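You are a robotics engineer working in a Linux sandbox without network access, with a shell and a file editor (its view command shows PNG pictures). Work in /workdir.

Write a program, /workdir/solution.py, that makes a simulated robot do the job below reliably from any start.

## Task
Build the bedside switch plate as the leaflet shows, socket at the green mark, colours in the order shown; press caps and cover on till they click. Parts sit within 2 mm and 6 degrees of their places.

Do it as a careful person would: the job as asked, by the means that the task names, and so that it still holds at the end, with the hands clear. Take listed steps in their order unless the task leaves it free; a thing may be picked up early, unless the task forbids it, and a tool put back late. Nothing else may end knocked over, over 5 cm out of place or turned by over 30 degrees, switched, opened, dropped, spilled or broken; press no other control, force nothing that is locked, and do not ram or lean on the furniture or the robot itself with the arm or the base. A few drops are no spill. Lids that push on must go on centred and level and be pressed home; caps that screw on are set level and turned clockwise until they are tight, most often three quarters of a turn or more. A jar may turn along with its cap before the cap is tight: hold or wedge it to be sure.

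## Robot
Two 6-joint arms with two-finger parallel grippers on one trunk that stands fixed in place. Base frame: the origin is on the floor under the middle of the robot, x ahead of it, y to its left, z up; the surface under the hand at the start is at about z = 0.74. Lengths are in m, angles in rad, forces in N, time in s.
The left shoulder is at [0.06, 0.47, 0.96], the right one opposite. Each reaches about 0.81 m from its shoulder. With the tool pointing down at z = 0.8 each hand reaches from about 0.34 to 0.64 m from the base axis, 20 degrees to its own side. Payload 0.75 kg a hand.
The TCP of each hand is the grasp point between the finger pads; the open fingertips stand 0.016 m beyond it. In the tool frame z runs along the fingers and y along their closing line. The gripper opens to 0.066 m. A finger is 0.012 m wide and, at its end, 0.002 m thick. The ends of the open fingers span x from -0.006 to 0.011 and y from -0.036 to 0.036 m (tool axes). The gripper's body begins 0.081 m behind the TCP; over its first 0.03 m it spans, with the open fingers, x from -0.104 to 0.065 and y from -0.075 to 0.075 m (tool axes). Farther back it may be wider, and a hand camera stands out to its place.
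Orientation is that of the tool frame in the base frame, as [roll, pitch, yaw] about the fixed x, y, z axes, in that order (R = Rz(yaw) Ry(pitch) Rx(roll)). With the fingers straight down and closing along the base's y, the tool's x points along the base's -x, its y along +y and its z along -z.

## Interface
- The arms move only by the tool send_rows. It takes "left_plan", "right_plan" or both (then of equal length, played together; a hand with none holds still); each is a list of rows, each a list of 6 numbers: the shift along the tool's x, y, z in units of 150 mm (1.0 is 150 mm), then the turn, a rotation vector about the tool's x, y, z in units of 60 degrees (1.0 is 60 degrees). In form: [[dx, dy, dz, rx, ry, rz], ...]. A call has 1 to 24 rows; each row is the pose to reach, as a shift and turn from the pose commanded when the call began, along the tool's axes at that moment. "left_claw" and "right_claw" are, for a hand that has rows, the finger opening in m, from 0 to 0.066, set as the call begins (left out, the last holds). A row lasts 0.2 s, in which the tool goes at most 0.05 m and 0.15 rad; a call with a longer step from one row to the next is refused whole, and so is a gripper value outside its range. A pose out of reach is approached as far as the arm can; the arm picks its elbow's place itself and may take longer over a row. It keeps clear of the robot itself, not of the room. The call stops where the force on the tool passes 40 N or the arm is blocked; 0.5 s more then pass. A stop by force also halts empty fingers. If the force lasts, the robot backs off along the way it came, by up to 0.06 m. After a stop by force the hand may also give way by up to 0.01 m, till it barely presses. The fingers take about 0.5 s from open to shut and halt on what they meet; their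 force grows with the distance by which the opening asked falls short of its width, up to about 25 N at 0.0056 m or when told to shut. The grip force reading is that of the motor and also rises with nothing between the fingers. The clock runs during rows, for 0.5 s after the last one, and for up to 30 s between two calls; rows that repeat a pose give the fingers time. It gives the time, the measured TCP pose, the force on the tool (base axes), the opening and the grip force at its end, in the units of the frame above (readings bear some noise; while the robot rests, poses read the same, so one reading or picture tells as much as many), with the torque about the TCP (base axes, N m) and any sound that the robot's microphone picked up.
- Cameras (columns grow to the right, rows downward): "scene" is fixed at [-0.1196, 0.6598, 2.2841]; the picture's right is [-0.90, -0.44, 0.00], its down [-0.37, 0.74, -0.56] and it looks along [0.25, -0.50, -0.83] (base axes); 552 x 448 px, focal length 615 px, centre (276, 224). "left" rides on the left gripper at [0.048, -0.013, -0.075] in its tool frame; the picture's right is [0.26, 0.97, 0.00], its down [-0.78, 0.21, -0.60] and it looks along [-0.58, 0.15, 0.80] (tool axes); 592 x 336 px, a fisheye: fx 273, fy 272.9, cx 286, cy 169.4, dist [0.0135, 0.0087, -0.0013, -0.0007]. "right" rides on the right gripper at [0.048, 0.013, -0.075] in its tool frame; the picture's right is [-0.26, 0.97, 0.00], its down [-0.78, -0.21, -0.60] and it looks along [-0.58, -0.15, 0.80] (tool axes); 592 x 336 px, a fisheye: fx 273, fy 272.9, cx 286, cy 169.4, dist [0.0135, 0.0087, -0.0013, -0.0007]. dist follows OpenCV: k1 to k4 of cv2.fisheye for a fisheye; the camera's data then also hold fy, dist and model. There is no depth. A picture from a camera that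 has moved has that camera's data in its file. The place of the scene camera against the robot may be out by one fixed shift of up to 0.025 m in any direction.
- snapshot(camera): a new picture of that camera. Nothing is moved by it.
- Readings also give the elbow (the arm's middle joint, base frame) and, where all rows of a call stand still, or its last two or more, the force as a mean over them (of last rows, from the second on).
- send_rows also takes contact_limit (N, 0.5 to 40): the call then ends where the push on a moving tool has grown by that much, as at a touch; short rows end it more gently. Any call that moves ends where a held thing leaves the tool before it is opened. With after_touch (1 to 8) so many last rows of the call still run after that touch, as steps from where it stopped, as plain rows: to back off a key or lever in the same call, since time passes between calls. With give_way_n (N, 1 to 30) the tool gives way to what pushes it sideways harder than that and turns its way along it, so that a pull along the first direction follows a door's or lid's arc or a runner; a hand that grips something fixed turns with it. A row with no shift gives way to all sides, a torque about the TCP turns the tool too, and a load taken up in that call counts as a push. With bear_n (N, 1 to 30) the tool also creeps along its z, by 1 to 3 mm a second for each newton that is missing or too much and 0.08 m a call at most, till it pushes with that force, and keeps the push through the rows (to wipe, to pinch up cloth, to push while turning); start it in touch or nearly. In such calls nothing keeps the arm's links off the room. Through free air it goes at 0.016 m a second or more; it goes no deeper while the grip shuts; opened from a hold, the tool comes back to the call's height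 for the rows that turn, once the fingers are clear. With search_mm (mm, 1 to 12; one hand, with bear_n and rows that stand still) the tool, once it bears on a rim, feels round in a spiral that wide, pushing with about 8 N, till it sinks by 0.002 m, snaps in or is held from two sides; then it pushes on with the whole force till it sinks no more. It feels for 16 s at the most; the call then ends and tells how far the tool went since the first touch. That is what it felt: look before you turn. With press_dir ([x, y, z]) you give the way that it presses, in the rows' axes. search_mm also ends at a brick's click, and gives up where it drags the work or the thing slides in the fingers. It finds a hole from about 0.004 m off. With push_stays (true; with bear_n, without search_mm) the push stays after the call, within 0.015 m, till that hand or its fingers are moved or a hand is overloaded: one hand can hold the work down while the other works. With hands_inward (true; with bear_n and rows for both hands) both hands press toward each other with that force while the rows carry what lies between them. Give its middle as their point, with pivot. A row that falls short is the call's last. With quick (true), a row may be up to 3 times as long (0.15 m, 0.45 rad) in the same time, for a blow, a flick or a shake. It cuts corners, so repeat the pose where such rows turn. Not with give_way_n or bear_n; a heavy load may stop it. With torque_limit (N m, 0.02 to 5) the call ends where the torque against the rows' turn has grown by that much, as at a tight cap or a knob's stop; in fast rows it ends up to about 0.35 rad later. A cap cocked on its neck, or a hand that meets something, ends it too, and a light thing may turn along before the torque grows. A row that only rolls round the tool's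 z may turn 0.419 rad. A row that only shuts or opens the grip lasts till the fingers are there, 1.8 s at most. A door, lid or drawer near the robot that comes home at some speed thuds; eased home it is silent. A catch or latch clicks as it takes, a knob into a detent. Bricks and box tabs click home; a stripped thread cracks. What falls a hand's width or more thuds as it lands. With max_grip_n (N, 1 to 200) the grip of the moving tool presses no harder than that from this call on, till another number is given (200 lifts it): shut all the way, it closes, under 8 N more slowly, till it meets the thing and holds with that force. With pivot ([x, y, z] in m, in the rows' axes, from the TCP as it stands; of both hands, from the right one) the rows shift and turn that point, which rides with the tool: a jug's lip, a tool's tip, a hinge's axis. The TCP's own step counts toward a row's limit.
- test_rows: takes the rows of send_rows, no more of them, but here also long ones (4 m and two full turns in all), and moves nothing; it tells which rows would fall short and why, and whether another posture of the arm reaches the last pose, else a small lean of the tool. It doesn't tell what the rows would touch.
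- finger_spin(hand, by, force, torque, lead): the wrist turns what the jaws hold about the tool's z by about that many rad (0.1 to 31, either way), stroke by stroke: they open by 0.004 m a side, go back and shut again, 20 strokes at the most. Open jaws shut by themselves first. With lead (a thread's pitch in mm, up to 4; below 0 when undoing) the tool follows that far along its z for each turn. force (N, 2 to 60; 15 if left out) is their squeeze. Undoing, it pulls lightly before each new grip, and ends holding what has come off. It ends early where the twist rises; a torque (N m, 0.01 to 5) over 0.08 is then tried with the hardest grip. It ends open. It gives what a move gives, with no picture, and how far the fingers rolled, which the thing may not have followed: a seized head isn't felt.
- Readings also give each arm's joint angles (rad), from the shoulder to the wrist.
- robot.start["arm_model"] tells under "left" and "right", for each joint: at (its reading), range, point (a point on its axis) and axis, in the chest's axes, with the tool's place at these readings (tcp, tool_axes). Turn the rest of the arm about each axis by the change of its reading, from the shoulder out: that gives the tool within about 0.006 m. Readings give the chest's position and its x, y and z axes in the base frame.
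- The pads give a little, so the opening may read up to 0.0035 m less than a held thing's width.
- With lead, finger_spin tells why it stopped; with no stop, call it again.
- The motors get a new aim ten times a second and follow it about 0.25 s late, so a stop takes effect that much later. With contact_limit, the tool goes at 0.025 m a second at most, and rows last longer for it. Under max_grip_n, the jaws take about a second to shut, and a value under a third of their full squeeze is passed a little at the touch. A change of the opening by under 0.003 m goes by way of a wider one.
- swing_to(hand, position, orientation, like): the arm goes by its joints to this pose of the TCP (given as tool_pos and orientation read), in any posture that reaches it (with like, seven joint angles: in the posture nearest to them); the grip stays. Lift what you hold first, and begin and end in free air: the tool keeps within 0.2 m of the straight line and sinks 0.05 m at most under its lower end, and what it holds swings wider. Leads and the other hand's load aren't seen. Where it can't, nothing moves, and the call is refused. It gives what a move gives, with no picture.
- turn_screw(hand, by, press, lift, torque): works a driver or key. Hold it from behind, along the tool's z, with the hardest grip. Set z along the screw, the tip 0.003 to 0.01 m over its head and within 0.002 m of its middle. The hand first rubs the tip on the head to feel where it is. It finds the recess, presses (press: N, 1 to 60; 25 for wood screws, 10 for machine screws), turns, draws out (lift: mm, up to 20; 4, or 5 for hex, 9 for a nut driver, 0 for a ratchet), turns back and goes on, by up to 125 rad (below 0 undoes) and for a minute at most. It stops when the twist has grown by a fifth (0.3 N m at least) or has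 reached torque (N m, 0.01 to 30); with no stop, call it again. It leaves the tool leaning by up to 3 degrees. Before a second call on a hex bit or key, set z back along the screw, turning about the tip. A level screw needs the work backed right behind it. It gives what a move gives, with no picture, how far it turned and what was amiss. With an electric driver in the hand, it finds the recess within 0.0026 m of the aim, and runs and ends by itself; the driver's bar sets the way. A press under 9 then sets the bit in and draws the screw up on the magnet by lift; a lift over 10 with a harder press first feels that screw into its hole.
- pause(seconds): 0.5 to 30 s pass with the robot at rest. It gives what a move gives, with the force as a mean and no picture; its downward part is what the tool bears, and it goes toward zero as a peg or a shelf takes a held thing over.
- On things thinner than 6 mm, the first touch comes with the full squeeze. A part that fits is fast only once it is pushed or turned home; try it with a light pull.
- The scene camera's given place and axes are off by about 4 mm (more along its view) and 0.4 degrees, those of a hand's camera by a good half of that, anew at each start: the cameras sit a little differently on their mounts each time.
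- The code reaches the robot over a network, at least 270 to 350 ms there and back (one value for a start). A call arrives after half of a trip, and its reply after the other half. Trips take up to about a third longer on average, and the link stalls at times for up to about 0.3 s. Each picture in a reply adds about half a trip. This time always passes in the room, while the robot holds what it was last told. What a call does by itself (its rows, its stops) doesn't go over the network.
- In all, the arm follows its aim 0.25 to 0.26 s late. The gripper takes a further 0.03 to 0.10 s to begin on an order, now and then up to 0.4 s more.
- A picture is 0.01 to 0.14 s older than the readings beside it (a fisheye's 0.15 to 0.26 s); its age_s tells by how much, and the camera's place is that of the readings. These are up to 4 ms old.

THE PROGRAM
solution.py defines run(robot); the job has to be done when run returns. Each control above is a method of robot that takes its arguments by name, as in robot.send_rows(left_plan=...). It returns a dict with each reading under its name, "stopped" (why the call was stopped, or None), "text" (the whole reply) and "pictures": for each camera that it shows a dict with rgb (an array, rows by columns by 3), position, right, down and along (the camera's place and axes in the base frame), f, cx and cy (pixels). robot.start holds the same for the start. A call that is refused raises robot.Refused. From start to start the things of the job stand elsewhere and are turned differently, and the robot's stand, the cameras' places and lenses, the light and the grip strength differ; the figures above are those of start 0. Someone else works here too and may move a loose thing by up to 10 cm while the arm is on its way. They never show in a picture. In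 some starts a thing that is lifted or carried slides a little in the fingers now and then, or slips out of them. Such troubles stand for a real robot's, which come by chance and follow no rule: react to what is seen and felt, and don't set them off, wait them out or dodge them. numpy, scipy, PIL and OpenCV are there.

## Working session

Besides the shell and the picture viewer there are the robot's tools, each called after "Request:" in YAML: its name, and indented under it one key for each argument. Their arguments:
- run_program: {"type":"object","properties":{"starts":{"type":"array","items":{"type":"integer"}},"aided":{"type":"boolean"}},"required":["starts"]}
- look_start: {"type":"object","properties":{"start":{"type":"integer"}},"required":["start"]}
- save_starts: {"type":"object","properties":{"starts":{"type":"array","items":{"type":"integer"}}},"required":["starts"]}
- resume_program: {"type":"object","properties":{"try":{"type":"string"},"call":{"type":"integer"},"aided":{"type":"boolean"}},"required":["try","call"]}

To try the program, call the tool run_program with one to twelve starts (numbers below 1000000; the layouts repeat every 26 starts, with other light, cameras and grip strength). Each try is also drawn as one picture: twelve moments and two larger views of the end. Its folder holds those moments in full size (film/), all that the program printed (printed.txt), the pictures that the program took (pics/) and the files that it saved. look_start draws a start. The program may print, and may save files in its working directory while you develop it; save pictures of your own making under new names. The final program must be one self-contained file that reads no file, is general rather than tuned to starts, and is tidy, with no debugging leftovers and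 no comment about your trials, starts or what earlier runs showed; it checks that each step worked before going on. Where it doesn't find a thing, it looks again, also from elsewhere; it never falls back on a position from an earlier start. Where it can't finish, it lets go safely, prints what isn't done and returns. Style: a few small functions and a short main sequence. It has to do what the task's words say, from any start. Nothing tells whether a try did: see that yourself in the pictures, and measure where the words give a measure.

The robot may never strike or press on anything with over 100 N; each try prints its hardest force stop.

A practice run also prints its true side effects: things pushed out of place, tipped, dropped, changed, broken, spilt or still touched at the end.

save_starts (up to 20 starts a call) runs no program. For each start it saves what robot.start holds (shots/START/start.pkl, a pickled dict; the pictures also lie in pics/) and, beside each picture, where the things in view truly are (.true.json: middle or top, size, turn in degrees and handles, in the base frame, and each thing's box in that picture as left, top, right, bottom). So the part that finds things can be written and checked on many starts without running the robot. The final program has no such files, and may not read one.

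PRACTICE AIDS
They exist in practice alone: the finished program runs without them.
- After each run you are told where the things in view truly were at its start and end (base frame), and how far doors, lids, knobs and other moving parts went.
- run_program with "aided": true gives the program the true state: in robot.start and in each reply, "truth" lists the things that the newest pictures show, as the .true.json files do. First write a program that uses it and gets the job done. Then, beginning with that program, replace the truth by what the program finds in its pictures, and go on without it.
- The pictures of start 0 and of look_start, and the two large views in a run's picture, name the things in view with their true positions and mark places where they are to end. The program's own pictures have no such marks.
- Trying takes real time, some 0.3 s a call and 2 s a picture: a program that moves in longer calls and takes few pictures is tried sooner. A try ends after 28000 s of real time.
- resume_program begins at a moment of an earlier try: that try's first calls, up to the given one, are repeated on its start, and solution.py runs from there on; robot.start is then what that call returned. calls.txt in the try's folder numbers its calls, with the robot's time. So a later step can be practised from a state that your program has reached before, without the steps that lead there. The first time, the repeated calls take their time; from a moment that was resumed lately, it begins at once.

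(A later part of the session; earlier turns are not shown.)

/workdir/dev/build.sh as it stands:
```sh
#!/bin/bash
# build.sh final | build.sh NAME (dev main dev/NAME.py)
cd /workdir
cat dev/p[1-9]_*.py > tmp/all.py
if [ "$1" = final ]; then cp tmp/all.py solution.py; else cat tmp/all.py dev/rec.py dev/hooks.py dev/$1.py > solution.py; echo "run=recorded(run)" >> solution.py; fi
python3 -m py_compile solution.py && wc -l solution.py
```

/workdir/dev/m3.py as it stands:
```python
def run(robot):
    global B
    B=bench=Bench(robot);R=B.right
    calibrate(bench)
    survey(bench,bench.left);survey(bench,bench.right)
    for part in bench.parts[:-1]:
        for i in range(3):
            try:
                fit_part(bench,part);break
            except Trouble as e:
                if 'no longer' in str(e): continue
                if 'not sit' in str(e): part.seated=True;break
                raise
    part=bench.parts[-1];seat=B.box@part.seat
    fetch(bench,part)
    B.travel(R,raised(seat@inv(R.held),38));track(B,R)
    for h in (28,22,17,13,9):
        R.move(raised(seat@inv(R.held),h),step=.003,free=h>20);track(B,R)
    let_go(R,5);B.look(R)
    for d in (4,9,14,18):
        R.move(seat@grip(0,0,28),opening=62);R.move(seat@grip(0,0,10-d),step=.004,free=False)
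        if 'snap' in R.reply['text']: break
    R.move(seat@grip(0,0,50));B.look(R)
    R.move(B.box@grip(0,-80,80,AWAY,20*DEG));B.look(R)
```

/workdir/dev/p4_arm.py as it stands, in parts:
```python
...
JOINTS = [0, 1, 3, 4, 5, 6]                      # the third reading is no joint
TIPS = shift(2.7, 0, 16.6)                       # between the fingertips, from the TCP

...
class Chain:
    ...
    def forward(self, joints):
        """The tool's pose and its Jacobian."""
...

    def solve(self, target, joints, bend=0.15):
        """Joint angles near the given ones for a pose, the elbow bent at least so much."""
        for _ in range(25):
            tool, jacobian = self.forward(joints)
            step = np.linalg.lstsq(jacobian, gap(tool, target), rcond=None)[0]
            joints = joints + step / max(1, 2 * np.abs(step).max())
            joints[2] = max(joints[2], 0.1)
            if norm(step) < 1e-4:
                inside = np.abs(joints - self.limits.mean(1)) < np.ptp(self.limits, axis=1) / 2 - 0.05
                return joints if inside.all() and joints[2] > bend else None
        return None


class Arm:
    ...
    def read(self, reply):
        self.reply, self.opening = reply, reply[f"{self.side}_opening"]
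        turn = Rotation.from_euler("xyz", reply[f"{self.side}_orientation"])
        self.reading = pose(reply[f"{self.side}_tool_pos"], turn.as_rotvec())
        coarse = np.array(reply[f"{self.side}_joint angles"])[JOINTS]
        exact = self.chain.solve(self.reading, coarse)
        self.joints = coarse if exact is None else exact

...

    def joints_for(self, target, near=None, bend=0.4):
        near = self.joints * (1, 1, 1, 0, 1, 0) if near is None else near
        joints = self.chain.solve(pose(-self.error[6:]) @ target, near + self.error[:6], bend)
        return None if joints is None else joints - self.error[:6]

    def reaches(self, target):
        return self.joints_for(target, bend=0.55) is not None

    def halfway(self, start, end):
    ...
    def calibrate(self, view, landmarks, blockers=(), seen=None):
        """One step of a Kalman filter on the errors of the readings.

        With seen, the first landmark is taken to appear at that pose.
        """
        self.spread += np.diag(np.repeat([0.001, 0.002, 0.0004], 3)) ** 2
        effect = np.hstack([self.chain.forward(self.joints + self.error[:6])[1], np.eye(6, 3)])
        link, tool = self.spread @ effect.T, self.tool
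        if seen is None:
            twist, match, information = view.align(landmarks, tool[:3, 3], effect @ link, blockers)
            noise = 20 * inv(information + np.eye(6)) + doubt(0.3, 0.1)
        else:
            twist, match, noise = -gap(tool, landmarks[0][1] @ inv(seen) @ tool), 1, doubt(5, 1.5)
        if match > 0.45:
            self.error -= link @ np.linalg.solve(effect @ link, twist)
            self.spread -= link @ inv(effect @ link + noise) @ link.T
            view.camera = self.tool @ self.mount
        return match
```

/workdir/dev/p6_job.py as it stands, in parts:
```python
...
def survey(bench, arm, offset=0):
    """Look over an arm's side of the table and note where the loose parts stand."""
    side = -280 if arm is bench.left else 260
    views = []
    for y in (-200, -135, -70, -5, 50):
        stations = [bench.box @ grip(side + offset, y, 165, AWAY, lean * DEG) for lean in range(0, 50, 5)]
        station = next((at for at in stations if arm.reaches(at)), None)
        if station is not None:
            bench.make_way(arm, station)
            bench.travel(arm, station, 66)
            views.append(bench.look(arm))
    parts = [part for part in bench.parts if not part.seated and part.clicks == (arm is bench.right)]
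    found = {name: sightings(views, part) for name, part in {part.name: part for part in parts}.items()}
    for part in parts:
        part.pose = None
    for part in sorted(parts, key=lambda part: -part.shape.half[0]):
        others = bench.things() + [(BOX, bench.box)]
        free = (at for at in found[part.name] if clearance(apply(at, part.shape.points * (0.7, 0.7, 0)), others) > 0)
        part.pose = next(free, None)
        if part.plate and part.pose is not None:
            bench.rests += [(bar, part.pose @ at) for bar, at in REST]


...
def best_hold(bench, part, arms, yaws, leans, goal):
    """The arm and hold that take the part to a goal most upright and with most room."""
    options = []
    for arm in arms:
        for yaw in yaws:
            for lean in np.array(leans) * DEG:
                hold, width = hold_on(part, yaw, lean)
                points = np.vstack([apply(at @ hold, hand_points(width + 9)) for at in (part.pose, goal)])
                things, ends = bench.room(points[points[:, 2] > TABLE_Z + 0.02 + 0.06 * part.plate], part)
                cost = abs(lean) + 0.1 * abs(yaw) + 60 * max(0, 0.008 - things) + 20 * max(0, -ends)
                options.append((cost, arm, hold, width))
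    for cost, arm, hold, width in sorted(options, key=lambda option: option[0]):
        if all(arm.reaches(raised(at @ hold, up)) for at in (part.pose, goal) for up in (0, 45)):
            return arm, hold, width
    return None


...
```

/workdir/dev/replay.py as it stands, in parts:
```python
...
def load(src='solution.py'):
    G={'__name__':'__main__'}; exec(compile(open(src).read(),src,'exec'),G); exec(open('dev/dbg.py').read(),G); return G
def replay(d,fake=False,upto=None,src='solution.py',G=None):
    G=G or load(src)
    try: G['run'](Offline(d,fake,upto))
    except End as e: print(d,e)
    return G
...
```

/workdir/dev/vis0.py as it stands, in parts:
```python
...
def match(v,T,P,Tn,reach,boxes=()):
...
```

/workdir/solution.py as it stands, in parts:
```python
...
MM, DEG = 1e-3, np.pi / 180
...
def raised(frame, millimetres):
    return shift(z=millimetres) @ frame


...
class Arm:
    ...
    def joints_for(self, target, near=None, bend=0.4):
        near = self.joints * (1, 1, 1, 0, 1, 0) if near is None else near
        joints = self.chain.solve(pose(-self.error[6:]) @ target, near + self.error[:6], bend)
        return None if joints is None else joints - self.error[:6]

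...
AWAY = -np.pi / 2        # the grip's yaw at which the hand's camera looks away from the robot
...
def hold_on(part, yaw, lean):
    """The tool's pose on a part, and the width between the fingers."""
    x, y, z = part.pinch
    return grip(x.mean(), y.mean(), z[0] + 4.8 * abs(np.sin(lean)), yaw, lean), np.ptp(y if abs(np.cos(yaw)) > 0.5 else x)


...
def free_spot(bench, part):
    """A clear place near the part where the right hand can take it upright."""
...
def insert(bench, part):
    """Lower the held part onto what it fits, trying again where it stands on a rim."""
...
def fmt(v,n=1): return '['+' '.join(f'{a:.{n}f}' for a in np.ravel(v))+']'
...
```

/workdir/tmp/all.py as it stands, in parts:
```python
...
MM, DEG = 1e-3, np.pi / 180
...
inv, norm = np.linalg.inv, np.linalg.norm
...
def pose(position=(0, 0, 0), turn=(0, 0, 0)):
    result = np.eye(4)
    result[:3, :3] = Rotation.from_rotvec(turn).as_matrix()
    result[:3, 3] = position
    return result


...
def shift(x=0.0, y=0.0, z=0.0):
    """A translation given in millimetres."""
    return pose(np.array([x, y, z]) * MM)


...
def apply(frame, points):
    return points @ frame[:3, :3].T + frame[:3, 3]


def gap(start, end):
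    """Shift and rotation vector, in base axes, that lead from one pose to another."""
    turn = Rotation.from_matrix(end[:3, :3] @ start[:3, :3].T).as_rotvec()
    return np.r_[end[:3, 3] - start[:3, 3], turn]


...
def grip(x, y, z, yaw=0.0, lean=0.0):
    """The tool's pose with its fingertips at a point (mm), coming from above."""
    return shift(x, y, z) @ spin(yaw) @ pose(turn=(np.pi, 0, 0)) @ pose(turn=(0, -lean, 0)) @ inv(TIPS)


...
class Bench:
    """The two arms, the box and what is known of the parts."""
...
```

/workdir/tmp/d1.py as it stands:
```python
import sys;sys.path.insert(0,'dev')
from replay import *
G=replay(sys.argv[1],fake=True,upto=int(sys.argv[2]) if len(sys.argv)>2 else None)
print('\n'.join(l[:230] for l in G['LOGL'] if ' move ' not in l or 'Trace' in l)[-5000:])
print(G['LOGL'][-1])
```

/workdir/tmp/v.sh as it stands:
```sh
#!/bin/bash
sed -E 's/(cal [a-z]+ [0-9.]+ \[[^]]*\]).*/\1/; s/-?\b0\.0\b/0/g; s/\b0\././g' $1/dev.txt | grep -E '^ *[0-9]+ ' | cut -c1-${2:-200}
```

View /workdir/runs/011_start0/film.png

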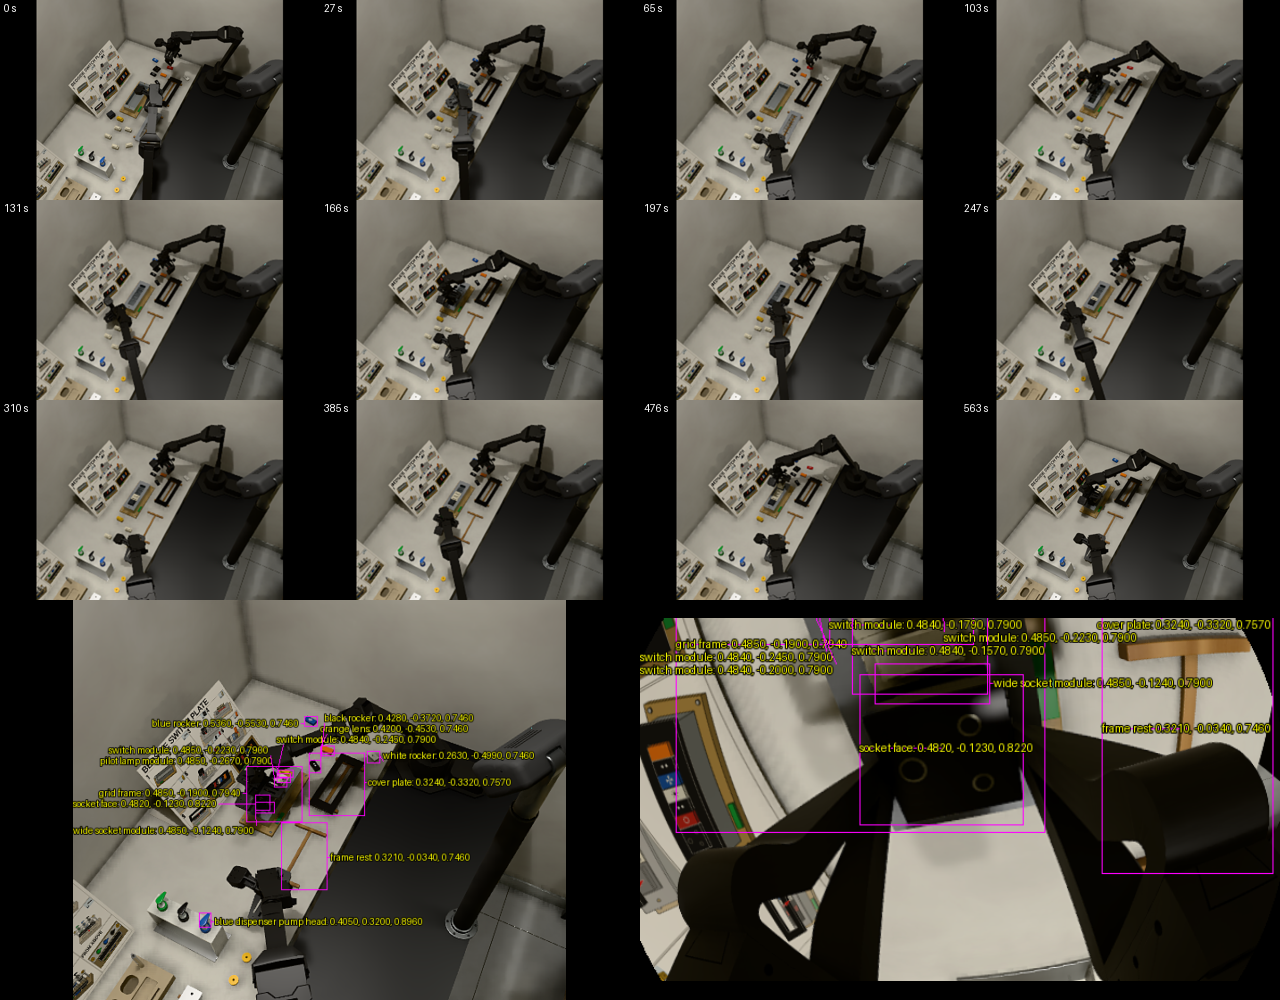

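```bash
cd /workdir && cp solution.py tmp/sol_011.py && cat > tmp/d2.py <<'E'
import sys;sys.path.insert(0,'dev')
from replay import *
G=replay('runs/011_start3',src='tmp/sol_011.py');globals().update(G)
part=B.parts[1];spot=free_spot(B,part);print(spot[:3,3],B.left.error*1e3,B.right.error*1e3,B.box[:3,3]);print(B.left.chain.limits)
for yaw in np.arange(-1,3)*np.pi/2:
    for lean in range(28,80,8):
        h,w=hold_on(part,yaw,lean*DEG)
        J=[B.left.joints_for(raised(at@h,up),bend=.1) for at in (part.pose,spot) for up in (0,45)]
        if J[0] is not None: print(round(yaw/DEG),lean,*[None if j is None else fmt(j,2) for j in J])
for p in B.parts[1:3]:
  for yaw in (0,AWAY,np.pi):
    for lean in range(-32,33,8):
        h,w=hold_on(p,yaw,lean*DEG);J=[B.right.joints_for(raised(B.box@p.seat@h,up),bend=.1) for up in (0,45)]
        if J[0] is not None: print(p.name,round(yaw/DEG),lean,*[None if j is None else fmt(j,2) for j in J])
E
python3 tmp/d2.py
```

```text
EXC Trouble('no hand reaches it')
[ 0.42 -0.05  0.74] [19.54 -0.17 -0.5  21.47 17.45 -3.94 13.89 15.24  1.75] [-39.73   4.24 -13.09  23.53  30.06 -38.09 -12.73  14.88   0.6 ] [ 0.53 -0.19  0.74]
[[-3.05  3.05]
 [-1.82  1.22]
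 [ 0.03  3.11]
 [-3.05  3.05]
 [-1.83  2.2 ]
 [-3.05  3.05]]
socket module 0 0 [0.65 1.06 0.65 -0.02 1.41 -0.90] [0.65 1.03 0.55 -0.02 1.54 -0.90]
socket module 0 8 [0.60 0.95 0.87 0.10 1.23 -0.97] [0.60 0.91 0.80 0.09 1.34 -0.96]
socket module 0 16 [0.56 0.88 1.02 0.24 1.09 -1.08] [0.56 0.83 0.97 0.23 1.19 -1.06]
socket module 0 24 [0.52 0.84 1.13 0.41 0.98 -1.23] [0.52 0.78 1.10 0.39 1.07 -1.18]
socket module 0 32 [0.47 0.82 1.23 0.60 0.91 -1.41] [0.47 0.75 1.20 0.57 0.99 -1.34]
socket module -90 0 [0.64 1.06 0.65 -0.02 1.41 0.67] [0.64 1.04 0.55 -0.02 1.54 0.67]
socket module -90 8 [0.67 0.92 0.93 -0.11 1.17 0.73] [0.67 0.87 0.87 -0.11 1.27 0.72]
socket module -90 16 [0.71 0.83 1.12 -0.23 0.96 0.83] [0.71 0.77 1.08 -0.22 1.07 0.80]
socket module -90 24 [0.74 0.77 1.28 -0.40 0.79 0.98] [0.74 0.70 1.24 -0.37 0.89 0.94]
socket module -90 32 [0.78 0.73 1.40 -0.63 0.66 1.21] [0.78 0.65 1.38 -0.57 0.75 1.13]
socket module 180 -32 [0.46 0.81 1.24 0.61 0.90 1.71] [0.46 0.74 1.22 0.57 0.98 1.78]
socket module 180 -24 [0.51 0.83 1.16 0.42 0.97 1.89] [0.51 0.77 1.12 0.39 1.06 1.94]
socket module 180 -16 [0.55 0.87 1.04 0.25 1.07 2.04] [0.55 0.82 0.99 0.23 1.17 2.07]
socket module 180 -8 [0.60 0.94 0.90 0.10 1.21 2.16] [0.60 0.89 0.84 0.10 1.32 2.17]
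socket module 180 0 [0.64 1.03 0.70 -0.02 1.38 2.24] [0.64 1.00 0.62 -0.02 1.50 2.24]
switch module 0 -8 [0.64 1.04 0.68 -0.14 1.48 -0.89] [0.64 1.01 0.59 -0.14 1.60 -0.90]
switch module 0 0 [0.60 0.94 0.88 -0.02 1.30 -0.94] [0.60 0.89 0.82 -0.02 1.41 -0.94]
switch module 0 8 [0.55 0.87 1.03 0.10 1.16 -1.03] [0.55 0.81 0.98 0.10 1.26 -1.02]
switch module 0 16 [0.51 0.82 1.15 0.26 1.04 -1.16] [0.51 0.76 1.10 0.24 1.14 -1.13]
switch module 0 24 [0.46 0.78 1.24 0.43 0.95 -1.31] [0.46 0.72 1.21 0.40 1.05 -1.26]
switch module 0 32 [0.41 0.77 1.32 0.63 0.90 -1.49] [0.41 0.70 1.29 0.59 0.99 -1.42]
switch module -90 -8 [0.57 1.12 0.54 0.05 1.58 0.59] [0.57 1.12 0.39 0.05 1.73 0.60]
switch module -90 0 [0.59 0.94 0.88 -0.02 1.30 0.62] [0.59 0.90 0.81 -0.02 1.41 0.62]
switch module -90 8 [0.62 0.83 1.09 -0.11 1.08 0.68] [0.62 0.78 1.04 -0.11 1.19 0.67]
switch module -90 16 [0.66 0.75 1.27 -0.23 0.89 0.79] [0.66 0.69 1.22 -0.22 0.99 0.77]
switch module -90 24 [0.69 0.70 1.41 -0.41 0.72 0.96] [0.69 0.63 1.38 -0.37 0.82 0.91]
switch module -90 32 [0.73 0.66 1.53 -0.66 0.59 1.22] [0.73 0.58 1.50 -0.59 0.68 1.12]
switch module 180 -32 [0.40 0.77 1.33 0.64 0.90 1.63] [0.40 0.70 1.31 0.59 0.98 1.70]
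switch module 180 -24 [0.45 0.78 1.26 0.44 0.95 1.81] [0.45 0.71 1.22 0.41 1.04 1.86]
switch module 180 -16 [0.50 0.81 1.17 0.26 1.03 1.97] [0.50 0.75 1.12 0.25 1.13 2.00]
switch module 180 -8 [0.55 0.86 1.05 0.11 1.14 2.10] [0.55 0.80 1.00 0.10 1.25 2.11]
switch module 180 0 [0.59 0.92 0.91 -0.02 1.28 2.19] [0.59 0.88 0.85 -0.02 1.39 2.19]
switch module 180 8 [0.64 1.02 0.73 -0.14 1.45 2.25] [0.64 0.99 0.65 -0.14 1.57 2.23]
```

```bash
cd /workdir && cat > tmp/d3.py <<'E'
import sys;sys.path.insert(0,'dev')
from replay import *
G=load();globals().update(G)
class R: start=pickle.load(open('shots/3/start.pkl','rb'))
B=Bench(R);L=B.left
print(L.chain.pivots,L.chain.axes,L.chain.zero,L.chain.home,L.joints)
L.error=np.array([19.54,-0.17,-0.5,21.47,17.45,-3.94,13.89,15.24,1.75])/1e3
B.box=pose((.535,-.19,.74),(0,0,-np.pi/2))
park=L.joints_for(B.box@grip(-410,-240,170,AWAY));print('park',park)
part=B.parts[1];part.pose=pose((.648,.037,.74),(0,0,-102*DEG));spot=pose((.42,-.05,.74),(0,0,-np.pi/2))
for J0 in (L.joints,park):
  L.joints=J0
  for yaw in np.arange(-1,3)*np.pi/2:
    for lean in range(28,80,8):
        h,w=hold_on(part,yaw,lean*DEG)
        J=[L.joints_for(raised(at@h,up),bend=.1) for at in (part.pose,spot) for up in (0,45)]
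        if J[0] is not None: print(round(yaw/DEG),lean,*[None if j is None else fmt(j,2) for j in J])
  print()
E
python3 tmp/d3.py; grep -n "shoulder" -r shots/3/* | head -3
```

```text
[[0.06 0.47 0.91]
 [0.06 0.47 0.96]
 [0.2  0.25 1.13]
 [0.3  0.09 1.16]
 [0.36 0.   1.17]
 [0.35 0.   1.07]] [[ 0.    0.   -1.  ]
 [ 0.85  0.53  0.  ]
 [ 0.85  0.53  0.  ]
 [-0.53  0.84 -0.16]
 [ 0.85  0.53 -0.  ]
 [ 0.01 -0.01  1.  ]] [1.01 0.8  0.61 0.   1.74 1.01] [[-1.    0.   -0.01  0.35]
 [ 0.    1.    0.01  0.01]
 [ 0.01  0.01 -1.    0.97]
 [ 0.    0.    0.    1.  ]] [ 1.01  0.8   0.61 -0.    1.74  1.01]
park [ 0.85  0.06  1.96 -0.02  1.1   0.87]
```

```bash
cd /workdir && python3 - <<'E'
s=open('dev/p4_arm.py').read()
s=s.replace("""        for _ in range(25):
            tool, jacobian = self.forward(joints)
            step = np.linalg.lstsq(jacobian, gap(tool, target), rcond=None)[0]
            joints = joints + step / max(1, 2 * np.abs(step).max())
            joints[2] = max(joints[2], 0.1)
            if norm(step) < 1e-4:
                inside = np.abs(joints - self.limits.mean(1)) < np.ptp(self.limits, axis=1) / 2 - 0.05
                return joints if inside.all() and joints[2] > bend else None
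        return None
""","""        weights = np.repeat([1, 0.2], 3)
        for _ in range(30):
            tool, jacobian = self.forward(joints)
            miss, slope = gap(tool, target) * weights, jacobian.T * weights
            if norm(miss) < 2e-6:
                inside = np.abs(joints - self.limits.mean(1)) < np.ptp(self.limits, axis=1) / 2 - 0.05
                return joints if inside.all() and joints[2] > bend else None
            joints = joints + np.linalg.solve(slope @ slope.T + 0.3 * (miss @ miss) * np.eye(6), slope @ miss)
            joints[2] = max(joints[2], 0.1)
        return None
""")
s=s.replace("""            self.spread -= link @ inv(effect @ link + noise) @ link.T
""","""            self.spread -= link @ inv(effect @ link + noise) @ link.T
            self.spread = (self.spread + self.spread.T) / 2
""")
open('dev/p4_arm.py','w').write(s)
E
dev/build.sh m3; python3 tmp/d3.py | tail -n +13
```

```text
1006 solution.py
 [ 0.01  0.01 -1.    0.97]
 [ 0.    0.    0.    1.  ]] [ 1.01  0.8   0.61 -0.    1.74  1.01]
park [ 0.85  0.06  1.96 -0.02  1.1   0.87]
```

```bash
cd /workdir && cat >> tmp/d3.py <<'E'
np.set_printoptions(precision=3)
print(L.chain.pivots, R.start['left_tool_pos'])
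for lean in (40,50,60,70):
    h,w=hold_on(part,AWAY,lean*DEG);T=pose(-L.error[6:])@part.pose@h;W=apply(T,np.array([0,0,-.2]));print(T[:3,3],T[:3,2],W,norm(W-L.chain.pivots[1]))
for b in (.1,.3,.55,.8):
    T=L.chain.forward(np.array([1,.8,b,0,1,0]))[0];print(b,norm(apply(T,np.array([0,0,-.2]))-L.chain.pivots[1]))
E
python3 tmp/d3.py | tail -n +17
```

```text
[[0.06  0.47  0.912]
 [0.06  0.47  0.96 ]
 [0.197 0.253 1.126]
 [0.303 0.086 1.158]
 [0.355 0.003 1.173]
 [0.355 0.004 1.069]] [0.3536, 0.0049, 0.9736]
[0.626 0.024 0.783] [ 0.629 -0.134 -0.766] [0.5   0.05  0.936] 0.6085904609332479
[0.623 0.024 0.782] [ 0.749 -0.159 -0.643] [0.474 0.056 0.91 ] 0.5874019789145833
[0.621 0.024 0.78 ] [ 0.847 -0.18  -0.5  ] [0.452 0.06  0.88 ] 0.5725598673791439
[0.62  0.025 0.778] [ 0.919 -0.195 -0.342] [0.436 0.064 0.846] 0.5650371935333969
0.1 0.6049008844467467
0.3 0.6048051347748513
0.55 0.5961941924815461
0.8 0.5782808418693516
```

```bash
cd /workdir && python3 - <<'E'
s=open('dev/p4_arm.py').read()
s=s.replace("joints[2] = max(joints[2], 0.1)","joints[2] = max(joints[2], 0.3)").replace("bend=0.15","bend=0.3")
open('dev/p4_arm.py','w').write(s)
E
dev/build.sh m3; python3 tmp/d3.py | tail -n +15 | head -20; tmp/v.sh runs/011_start0 130 | awk '$1>=92 && $1<=127' | grep -v cal
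```

```text
1006 solution.py
park [ 0.85  0.06  1.96 -0.02  1.1   0.87]


[[0.06  0.47  0.912]
 [0.06  0.47  0.96 ]
 [0.197 0.253 1.126]
 [0.303 0.086 1.158]
 [0.355 0.003 1.173]
 [0.355 0.004 1.069]] [0.3536, 0.0049, 0.9736]
[0.626 0.024 0.783] [ 0.629 -0.134 -0.766] [0.5   0.05  0.936] 0.6085904609332479
[0.623 0.024 0.782] [ 0.749 -0.159 -0.643] [0.474 0.056 0.91 ] 0.5874019789145833
[0.621 0.024 0.78 ] [ 0.847 -0.18  -0.5  ] [0.452 0.06  0.88 ] 0.5725598673791439
[0.62  0.025 0.778] [ 0.919 -0.195 -0.342] [0.436 0.064 0.846] 0.5650371935333969
0.1 0.6049008844467467
0.3 0.6048051347748513
0.55 0.5961941924815461
0.8 0.5782808418693516
  92 check_seated .72 [-.2 .3 .7 -.2 .3 .3]
  92 PICK switch module left [455 167 740 0 0 -84] z [.00 .00 -1.00] 30.0
  93 move r [379.4 -407.0 876.6] miss [2.6 .1 8.1 .2 -1.3 -.2] F [12 3 -2] o66.0
  94 move l [455.1 164.1 838.3] miss [1.4 -.6 .3 .3 -.4 -.2] F [-14 9 -0] o66.0
  95 locate .77 [1.0 -.6 .3 -.1 -.2 .2]
  96 move l [454.7 163.4 803.7] miss [.4 -1.0 .8 -.3 -.5 -.1] F [1 -2 5] o39.1
  97 locate .75 [.5 .1 -1.0 .1 -.1 .5]
  98 move l [454.8 162.9 782.7] miss [1.1 -.5 1.5 -.1 -.1 -.1] F [4 -2 5] o39.1
 100 move l [455.7 162.5 795.7] miss [.8 -.9 .5 .1 -.3 0] F [7 -5 -8] o28.9
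 101 track .80 [.1 .2 .6 .1 .3 0]
 102 move l [389.4 -30.4 796.0] miss [-3.1 -1.4 .4 .1 -.1 -.1] F [4 -6 6] o28.9
 103 track .78 [-.3 .5 -.4 .2 0 -.1]
 104 move l [389.0 -30.7 781.4] miss [.4 -1.2 1.5 -.2 -.2 -.1] F [-7 9 8] o28.9
 106 move l [390.7 -31.3 814.6] miss [-.1 .7 -4.6 .2 0 0] F [5 -6 -6] o37.7
 106 PICK switch module right [390 -27 740 -0 -0 -92] z [.00 -.00 -1.00] 30.0
 107 move l [269.5 214.2 926.6] miss [.8 -2.0 7.3 -1.0 -1.1 -.1] F [7 -10 -1] o66.0
 108 move r [389.7 -24.8 838.6] miss [.7 -1.9 -2.5 .2 0 0] F [-12 -18 -0] o66.0
 109 locate .65 [-.5 -1.2 .5 -.1 .5 .7]
 110 move r [388.5 -24.8 804.1] miss [-.8 .4 -2.5 -.2 .2 .1] F [4 3 5] o38.8
 111 locate .66 [-.1 -.2 1.0 .1 .5 -.3]
 112 move r [388.2 -25.0 785.2] miss [0 -.3 .1 0 -.2 .2] F [6 11 10] o39.1
 114 move r [388.2 -25.2 797.7] miss [.7 .7 4.6 .2 -.1 -.1] F [6 9 -6] o28.9
 115 track .72 [-.3 .2 .2 .1 .4 -.4]
 116 move r [495.3 -167.0 864.9] miss [1.9 -.6 -1.3 0 -.1 -.2] F [-14 -9 0] o28.9
 117 track .72 [.2 -.4 -3.1 -.3 -.7 .2]
 118 move r [495.4 -167.4 856.0] miss [.7 -.3 -.5 -.1 -.1 0] F [18 13 -2] o28.9
 119 track .71 [-.1 .3 -.3 0 0 -.1]
 120 move r [495.2 -167.5 848.3] miss [-.8 -.4 -.7 -.2 .1 -.1] F [17 14 -3] o28.9
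 121 track .69 [.1 -.4 0 -.1 0 -.1]
 122 move r [495.5 -167.4 837.8] miss [.7 .2 5.2 0 0 -.1] F [3 3 10] o28.9
 123 move r [495.5 -167.4 856.3] miss [-1.4 .8 -.1 .3 0 .1] F [-0 -1 -8] o28.9
 124 track .74 [-.3 .9 .3 .2 -.1 .1]
 125 move r [494.8 -167.7 848.1] miss [0 0 .7 .4 -.2 -.1] F [3 2 5] o28.9
 126 track .73 [.7 -.5 -.1 -.3 -.2 0]
 127 move r [495.1 -167.2 837.7] miss [0 .4 .4 .1 .1 .2] F [2 0 5] o28.9
```

```bash
cd /workdir && cat >> tmp/d3.py <<'E'
h,w=hold_on(part,AWAY,60*DEG);T=pose(-L.error[6:])@part.pose@h
joints=park*(1,1,1,0,1,0);weights = np.repeat([1, 0.2], 3)
for _ in range(14):
    tool, jacobian = L.chain.forward(joints)
    miss, slope = gap(tool, T) * weights, jacobian.T * weights
    print(joints,norm(miss))
    joints = joints + np.linalg.solve(slope @ slope.T + 0.3 * (miss @ miss) * np.eye(6), slope @ miss);joints[2]=max(joints[2],.3)
print(L.joints_for(part.pose@h))
E
python3 tmp/d3.py | tail -n 15
```

```text
[ 0.851  0.06   1.965 -0.     1.1    0.   ] 0.4696098781591935
[ 0.6    0.411  1.605 -0.115  0.495  0.143] 0.24001923686565788
[ 0.666  0.87   1.359 -0.155  0.068  0.374] 0.10408129779354196
[ 0.652  1.051  1.069 -0.257  0.077  0.506] 0.0755244099909917
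[ 0.671  1.113  0.912 -0.487  0.225  0.729] 0.06448415876664151
[ 0.738  1.161  0.809 -1.004  0.387  1.262] 0.038726129654086686
[ 0.802  1.185  0.837 -1.326  0.509  1.608] 0.012532539987999077
[ 0.807  1.186  0.861 -1.336  0.525  1.628] 0.0001784616618667137
[ 0.807  1.187  0.86  -1.335  0.525  1.627] 1.0690593707751252e-07
[ 0.807  1.187  0.86  -1.335  0.525  1.627] 1.4905031347875016e-13
[ 0.807  1.187  0.86  -1.335  0.525  1.627] 4.09001351828281e-16
[ 0.807  1.187  0.86  -1.335  0.525  1.627] 2.469449459566868e-16
[ 0.807  1.187  0.86  -1.335  0.525  1.627] 2.468108173995657e-16
[ 0.807  1.187  0.86  -1.335  0.525  1.627] 1.4133667275275498e-16
None
```

```bash
cd /workdir && sed -i 's|np.ptp(self.limits, axis=1) / 2 - 0.05|np.ptp(self.limits, axis=1) / 2 - 0.005|' dev/p4_arm.py && dev/build.sh m3 && cat > tmp/d4.py <<'E'
import sys;sys.path.insert(0,'dev')
from replay import *
G=load();globals().update(G)
rows=[]
for s in range(20):
    class R: start=pickle.load(open(f'shots/{s}/start.pkl','rb'))
    B=Bench(R);T={}
    for f in glob.glob(f'shots/{s}/pics/*.true.json'):
        d=json.load(open(f));d=d if isinstance(d,list) else d.get('things',d)
        for t in d:
            if 'centre' in t: T[(t['name'],tuple(np.round(t['centre'],3)))]=t
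    for t in T.values():
        p=[p for p in B.parts if p.name in t['name'] and not p.plate]
        if not p: continue
        p=p[0];at=pose((*t['centre'][:2],.74),(0,0,t['yaw']*DEG))
        arm=B.right if p.clicks else B.left
        dist=norm((at[:3,3]-arm.chain.pivots[1])[:2])
        if dist<(.585 if p.clicks else .67): continue
        best=None
        for extra in range(0,60,5):
            at2=pose(np.r_[(at[:3,3]-arm.chain.pivots[1])[:2]/dist*extra*MM,0])@at
            ok=[(lean,round(yaw/DEG)) for yaw in (AWAY,0,np.pi) for lean in range(0,70,5) if arm.joints_for(at2@hold_on(p,yaw,lean*DEG)[0],bend=.45) is not None]
            if not ok: break
            best=best or min(ok)
        rows.append((extra,s,p.name,fmt(at[:2,3],3),t['yaw'],round(dist,3),best))
for r in sorted(rows)[:16]: print(*r)
E
python3 tmp/d4.py
```

```text
1006 solution.py
0 14 lamp module [0.596 -0.016] -76.0 0.723 None
10 3 socket module [0.647 0.037] -100.0 0.729 (55, -90)
10 9 socket module [0.627 -0.011] -116.0 0.743 (50, -90)
20 11 socket module [0.579 0.041] -84.0 0.673 (35, -90)
25 4 switch module [0.625 0.033] -64.0 0.714 (45, 180)
25 9 lamp module [0.547 -0.009] -83.0 0.683 (35, 180)
30 1 socket module [0.635 0.041] -108.0 0.718 (40, -90)
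30 14 socket module [0.627 0.075] -91.0 0.691 (35, -90)
35 12 lamp module [0.573 -0.004] -105.0 0.698 (35, -90)
40 16 lamp module [0.540 -0.013] -102.0 0.681 (30, -90)
40 19 lamp module [0.536 -0.011] -100.0 0.677 (30, -90)
45 0 socket module [0.576 -0.003] -110.0 0.7 (35, -90)
55 3 lamp module [0.566 0.025] -66.0 0.674 (25, 180)
55 10 switch module [0.610 0.043] -120.0 0.696 (30, -90)
55 11 switch module [0.641 0.119] -57.0 0.679 (30, 180)
55 12 socket face [0.658 -0.367] -102.0 0.607 (5, -90)
```

```bash
cd /workdir && cat > tmp/s.py <<'E'
# compact summary of runs: per pick one line
import sys,re,numpy as np
for d in sys.argv[1:]:
    print('==',d);line='';low=1
    for l in open(d+'/dev.txt'):
        m=re.match(r' *(\d+) (\w+) ?(.*)',l)
        if not m:
            if 'Error' in l: line+=' '+l.strip()[:150]
            continue
        n,k,r=m.groups()
        v=[np.array(x.split(),float) for x in re.findall(r'\[([-0-9. ]+)\]',r)]
        if k=='PICK':
            print(line);w=r.split(' [')[0].split();line=f'{n} {w[0][:5]}{w[1][:1].upper()} {w[-1][0]}{np.degrees(np.arccos(-v[1][2])):.0f}'
        elif k in('locate','track','check_seated') and v:
            q=float(r.split()[0]);big=np.abs(v[0][:3]).max()>(4 if k=='locate' else 1.9) or np.abs(v[0][3:]).max()>2.5
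            line+=' '+k[0]+f'{q*100:.0f}'+(str(np.round(v[0]).astype(int).tolist()).replace(' ','') if big else '')
        elif k=='TEXT': line+=' <'+re.sub(r"[\[\]']|heard: ",'',r)[:110]+'>'
        elif k=='TROUBLE': line+=' !!'+r[:80]
        elif k=='SURVEY': line+=f' SURVEY({len(v)})'
        elif k=='NOTE': line+=' {'+r[:150]+'}'
    print(line)
E
python3 tmp/s.py runs/011_start0 runs/011_start3
```

```text
== runs/011_start0
 SURVEY(8) SURVEY(16)
37 gridF r0 l87 l85 t84 t87 t87 t87 c88
57 sockeM l40 l71 l68 t73[0,3,0,1,0,0] t64
71 sockeM r0 l61 l57 t59 t57 t59 t59 c72
92 switcM l0 l77 l75 t80 t78
106 switcM r0 l65 l66 t72 t72[0,0,-3,0,-1,0] t71 t69 t74 t73 c76
132 switcM l0 l72 l79 t75[0,2,0,1,0,0] t76
146 switcM r0 l70 l74 t70 t76 t75 t70 t75 t74 c74
172 switcM l0 l77 l65 t69 t68
186 switcM r0 l72 l72 t69 t75 t74 t76 t70 t75 c76
212 switcM l0 l71 l82 t73[-1,1,-2,1,0,0] t73
226 switcM r0 l69 l73 t73 t75 t76 t73 c74
247 switcM l0 l72 l72 t70 t67
261 switcM r0 l71 l75 t70 t75 t72 t73 c78
282 lampM r24 l85 l76 t77 t75[1,0,-2,0,-2,0]
295 lampM r0 l69[-1,5,1,0,0,1] l75 t72 t75 t72 t74 c78
315 sockeF r0 l75 l71 t70 t83 t73 t82 t82 raise LinAlgError("Matrix is not positive definite") numpy.linalg.LinAlgError: Matrix is not positive definite
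== runs/011_start3
 SURVEY(8) SURVEY(16)
35 gridF r0 l87 l86 t83 t84 t88 t87 c89 !!no hand reaches it
```

```bash
cd /workdir && python3 - <<'E'
s=open('dev/p4_arm.py').read()
s=s.replace("""    def solve(self, target, joints, bend=0.3):
        \"\"\"Joint angles near the given ones for a pose, the elbow bent at least so much.\"\"\"""","""    def solve(self, target, joints):
        \"\"\"Joint angles near the given ones for a pose, or None.\"\"\"""")
s=s.replace("""                return joints if inside.all() and joints[2] > bend else None""","""                return joints if inside.all() else None""")
s=s.replace("joints[2] = max(joints[2], 0.3)","joints[2] = max(joints[2], STRETCHED)")
s=s.replace("""TIPS = shift(2.7""","""STRETCHED = 0.35                                 # the elbow is never straighter than this
TIPS = shift(2.7""")
s=s.replace("""    def joints_for(self, target, near=None, bend=0.4):""","""    def joints_for(self, target, near=None):""").replace("near + self.error[:6], bend)","near + self.error[:6])")
s=s.replace("""    def reaches(self, target):
        return self.joints_for(target, bend=0.55) is not None
""","""    def slack(self, *targets):
        \"\"\"How far the joints keep from the ends of their ways at these poses; 0 out of reach.\"\"\"
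        least = np.inf
        for target in targets:
            joints = self.joints_for(target)
            if joints is None:
                return 0
            least = min(least, joints[2] - STRETCHED, 5 * np.abs(self.chain.limits.T - joints).min())
        return least
""")
open('dev/p4_arm.py','w').write(s)
s=open('dev/p6_job.py').read()
s=s.replace("if arm.reaches(at))","if arm.slack(at) > 0.2)")
s=s.replace("""    for cost, arm, hold, width in sorted(options, key=lambda option: option[0]):
        if all(arm.reaches(raised(at @ hold, up)) for at in (part.pose, goal) for up in (0, 45)):
            return arm, hold, width
    return None
""","""    least, best = np.inf, None
    for cost, arm, hold, width in sorted(options, key=lambda option: option[0]):
        if cost < least:
            slack = arm.slack(*(raised(at @ hold, up) for at in (part.pose, goal) for up in (0, 45)))
            cost += 1.5 * max(0, 0.5 - slack)
            if slack > 0.08 and cost < least:
                least, best = cost, (arm, hold, width)
    return best
""")
open('dev/p6_job.py','w').write(s)
s=open('dev/m3.py').read()
s=s.replace("""                raise
""","""                robot.snapshot(camera='scene');raise
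""")
open('dev/m3.py','w').write(s)
E
dev/build.sh m3; python3 tmp/d1.py runs/011_start3 | tail -12 | cut -c1-200
```

```text
1018 solution.py
    try: main(REC)
         ~~~~^^^^^
  File "solution.py", line 1006, in run
    robot.snapshot(camera='scene');raise
    ~~~~~~~~~~~~~~^^^^^^^^^^^^^^^^
  File "solution.py", line 934, in call
    r=getattr(s.robot,name)(**kw)
  File "/workdir/dev/replay.py", line 32, in call
    c=kw['camera']; p=dict(s.pics[c]); R=Rotation.from_euler('xyz',s.last[c+'_orientation'])*Rotation.from_euler('xyz',s.start[c+'_orientation']).inv()
                                                                   ~~~~~~^^^^^^^^^^^^^^^^^^
KeyError: 'scene_orientation'
```

Request:
run_program:
  starts: [0,3,14,9]
  aided: true

```text
start 0: the program ran to its end; ended at 221 s after 133 calls; force stops 0; side effects: sw socket is still touched; picture: runs/012_start0/film.png
truly, at the start (base frame, m): grid frame middle [0.321, -0.034, 0.754], turned -89.0 degrees; wide socket module middle [0.576, -0.003, 0.757], turned -110.0 degrees; pilot lamp module middle [0.507, -0.001, 0.757], turned -91.0 degrees; switch module middle [0.486, 0.063, 0.757], turned -85.0 degrees; switch module middle [0.423, 0.041, 0.757], turned -85.0 degrees; switch module middle [0.435, 0.176, 0.757], turned -83.0 degrees; switch module middle [0.366, 0.131, 0.757], turned -49.0 degrees; switch module middle [0.511, 0.136, 0.757], turned -89.0 degrees; socket face middle [0.488, -0.482, 0.746], turned -101.0 degrees; orange lens middle [0.42, -0.453, 0.746], turned -91.0 degrees; red rocker middle [0.407, -0.535, 0.746], turned -84.0 degrees; black rocker middle [0.488, -0.427, 0.746], turned -97.0 degrees; white rocker middle [0.263, -0.499, 0.746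], turned -116.0 degrees; blue rocker middle [0.536, -0.553, 0.746], turned -100.0 degrees; black rocker middle [0.428, -0.372, 0.746], turned -124.0 degrees; cover plate middle [0.324, -0.332, 0.757], turned -92.0 degrees
truly, at the end (base frame, m): grid frame middle [0.483, -0.167, 0.794], turned -90.0 degrees; wide socket module middle [0.484, -0.121, 0.815], turned -90.0 degrees; pilot lamp module middle [0.507, -0.001, 0.757], turned -91.0 degrees; switch module middle [0.486, 0.063, 0.757], turned -85.0 degrees; switch module middle [0.423, 0.041, 0.757], turned -85.0 degrees; switch module middle [0.435, 0.176, 0.757], turned -83.0 degrees; switch module middle [0.366, 0.131, 0.757], turned -49.0 degrees; switch module middle [0.511, 0.136, 0.757], turned -89.0 degrees; orange lens middle [0.42, -0.453, 0.746], turned -91.0 degrees; black rocker middle [0.488, -0.427, 0.746], turned -97.0 degrees; white rocker middle [0.263, -0.499, 0.746], turned -116.0 degrees; blue rocker middle [0.536, -0.553, 0.746], turned -100.0 degrees; black rocker middle [0.428, -0.372, 0.746], turned -124.0 degrees; cover plate middle [0.324, -0.332, 0.757], turned -92.0 degrees; blue dispenser pump head middle [0.405, 0.32, 0.896], slid to -0.0 (shut 0.0, open 0.011); blue dispenser pump middle [0.405, 0.325, 0.811], turned -90.0 degrees
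truly, parts that move: blue dispenser pump head slides from 0 (shut) to 11 (open) mm: -0 at the start, -0 to -0 on the way, -0 at the end
EXC Trouble('it does not go in')

start 3: the program ran to its end; ended at 819 s after 491 calls; force stops 0; side effects: none; picture: runs/012_start3/film.png
truly, at the start (base frame, m): grid frame middle [0.348, -0.03, 0.754], turned -83.0 degrees; wide socket module middle [0.647, 0.037, 0.757], turned -100.0 degrees; pilot lamp module middle [0.566, 0.025, 0.757], turned -66.0 degrees; switch module middle [0.473, 0.023, 0.757], turned -97.0 degrees; switch module middle [0.575, 0.09, 0.757], turned -104.0 degrees; switch module middle [0.491, 0.117, 0.757], turned -64.0 degrees; switch module middle [0.419, 0.164, 0.757], turned -90.0 degrees; switch module middle [0.541, 0.182, 0.757], turned -88.0 degrees; socket face middle [0.551, -0.466, 0.746], turned -67.0 degrees; orange lens middle [0.449, -0.444, 0.746], turned -81.0 degrees; red rocker middle [0.417, -0.543, 0.746], turned -86.0 degrees; black rocker middle [0.563, -0.372, 0.746], turned -86.0 degrees; white rocker middle [0.333, -0.483, 0.746], turned -83.0 degrees; blue rocker middle [0.516, -0.572, 0.746], turned -110.0 degrees; black rocker middle [0.449, -0.403, 0.746], turned -90.0 degrees; cover plate middle [0.34, -0.329, 0.757], turned -93.0 degrees
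truly, at the end (base frame, m): grid frame middle [0.535, -0.19, 0.794], turned -90.0 degrees; pilot lamp module middle [0.536, -0.267, 0.79], turned -90.0 degrees; switch module middle [0.536, -0.245, 0.79], turned -90.0 degrees; switch module middle [0.536, -0.156, 0.79], turned -90.0 degrees; socket face middle [0.536, -0.122, 0.805], turned -90.0 degrees; orange lens middle [0.536, -0.267, 0.805], turned -90.0 degrees; red rocker middle [0.536, -0.156, 0.805], turned -90.0 degrees; black rocker middle [0.536, -0.178, 0.805], turned -90.0 degrees; white rocker middle [0.536, -0.2, 0.805], turned -90.0 degrees; blue rocker middle [0.536, -0.223, 0.805], turned -90.0 degrees; black rocker middle [0.536, -0.245, 0.805], turned -90.0 degrees; cover plate middle [0.535, -0.19, 0.802], turned -90.0 degrees; blue dispenser pump head middle [0.455, 0.32, 0.896], slid to -0.0 (shut 0.0, open 0.011); frame rest middle [0.34, -0.329, 0.746], turned -93.0 degrees; blue dispenser pump middle [0.455, 0.325, 0.811], turned -90.0 degrees; frame rest middle [0.348, -0.03, 0.746], turned -83.0 degrees
truly, parts that move: blue dispenser pump head slides from 0 (shut) to 11 (open) mm: -0 at the start, -0 to -0 on the way, -0 at the end

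start 14: the program ran to its end; ended at 159 s after 71 calls; force stops 0; side effects: none; picture: runs/012_start14/film.png
truly, at the start (base frame, m): grid frame middle [0.308, -0.034, 0.754], turned -101.0 degrees; wide socket module middle [0.627, 0.075, 0.757], turned -91.0 degrees; pilot lamp module middle [0.596, -0.016, 0.757], turned -76.0 degrees; switch module middle [0.514, 0.061, 0.757], turned -95.0 degrees; switch module middle [0.434, -0.008, 0.757], turned -99.0 degrees; switch module middle [0.413, 0.117, 0.757], turned -70.0 degrees; switch module middle [0.324, 0.151, 0.757], turned -125.0 degrees; switch module middle [0.415, 0.179, 0.757], turned -48.0 degrees; socket face middle [0.517, -0.477, 0.746], turned -89.0 degrees; orange lens middle [0.412, -0.432, 0.746], turned -85.0 degrees; red rocker middle [0.432, -0.514, 0.746], turned -78.0 degrees; black rocker middle [0.492, -0.364, 0.746], turned -79.0 degrees; white rocker middle [0.299, -0.477, 0.746], turned -116.0 degrees; blue rocker middle [0.602, -0.556, 0.746], turned -75.0 degrees; black rocker middle [0.418, -0.369, 0.746], turned -78.0 degrees; cover plate middle [0.304, -0.314, 0.757], turned -94.0 degrees
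truly, at the end (base frame, m): grid frame middle [0.485, -0.189, 0.794], turned -90.0 degrees; wide socket module middle [0.705, 0.034, 0.757], turned -91.0 degrees; pilot lamp module middle [0.596, -0.016, 0.757], turned -76.0 degrees; switch module middle [0.514, 0.061, 0.757], turned -95.0 degrees; switch module middle [0.434, -0.008, 0.757], turned -99.0 degrees; switch module middle [0.413, 0.117, 0.757], turned -70.0 degrees; switch module middle [0.324, 0.151, 0.757], turned -125.0 degrees; switch module middle [0.415, 0.179, 0.757], turned -48.0 degrees; socket face middle [0.517, -0.477, 0.746], turned -89.0 degrees; orange lens middle [0.412, -0.432, 0.746], turned -85.0 degrees; red rocker middle [0.432, -0.514, 0.746], turned -78.0 degrees; black rocker middle [0.492, -0.364, 0.746], turned -79.0 degrees; white rocker middle [0.299, -0.477, 0.746], turned -116.0 degrees; blue rocker middle [0.602, -0.556, 0.746], turned -75.0 degrees; black rocker middle [0.418, -0.369, 0.746], turned -78.0 degrees; cover plate middle [0.304, -0.314, 0.757], turned -94.0 degrees
EXC Trouble('no hand reaches it')

start 9: the program ran to its end; ended at 340 s after 141 calls; force stops 0; side effects: sw socket is still touched; picture: runs/012_start9/film.png
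truly, at the start (base frame, m): grid frame middle [0.302, -0.027, 0.754], turned -83.0 degrees; wide socket module middle [0.627, -0.011, 0.757], turned -116.0 degrees; pilot lamp module middle [0.547, -0.009, 0.757], turned -83.0 degrees; switch module middle [0.424, -0.003, 0.757], turned -85.0 degrees; switch module middle [0.424, 0.076, 0.757], turned -66.0 degrees; switch module middle [0.432, 0.168, 0.757], turned -121.0 degrees; switch module middle [0.311, 0.147, 0.757], turned -74.0 degrees; switch module middle [0.63, 0.14, 0.757], turned -102.0 degrees; socket face middle [0.515, -0.473, 0.746], turned -67.0 degrees; orange lens middle [0.405, -0.465, 0.746], turned -79.0 degrees; red rocker middle [0.449, -0.562, 0.746], turned -76.0 degrees; black rocker middle [0.542, -0.409, 0.746], turned -95.0 degrees; white rocker middle [0.27, -0.496, 0.746], turned -92.0 degrees; blue rocker middle [0.382, -0.529, 0.746], turned -120.0 degrees; black rocker middle [0.437, -0.361, 0.746], turned -103.0 degrees; cover plate middle [0.308, -0.321, 0.757], turned -88.0 degrees
truly, at the end (base frame, m): grid frame middle [0.485, -0.19, 0.794], turned -90.0 degrees; wide socket module middle [0.629, -0.01, 0.759], turned -116.0 degrees; pilot lamp module middle [0.547, -0.009, 0.757], turned -83.0 degrees; switch module middle [0.424, -0.003, 0.757], turned -85.0 degrees; switch module middle [0.424, 0.076, 0.757], turned -66.0 degrees; switch module middle [0.432, 0.168, 0.757], turned -121.0 degrees; switch module middle [0.311, 0.147, 0.757], turned -74.0 degrees; switch module middle [0.63, 0.14, 0.757], turned -102.0 degrees; socket face middle [0.515, -0.473, 0.746], turned -67.0 degrees; orange lens middle [0.405, -0.465, 0.746], turned -79.0 degrees; red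 rocker middle [0.449, -0.562, 0.746], turned -76.0 degrees; black rocker middle [0.542, -0.409, 0.746], turned -95.0 degrees; white rocker middle [0.27, -0.496, 0.746], turned -92.0 degrees; blue rocker middle [0.382, -0.529, 0.746], turned -120.0 degrees; black rocker middle [0.437, -0.361, 0.746], turned -103.0 degrees; cover plate middle [0.308, -0.321, 0.757], turned -88.0 degrees
EXC Trouble('the fingers did not close on it')
```

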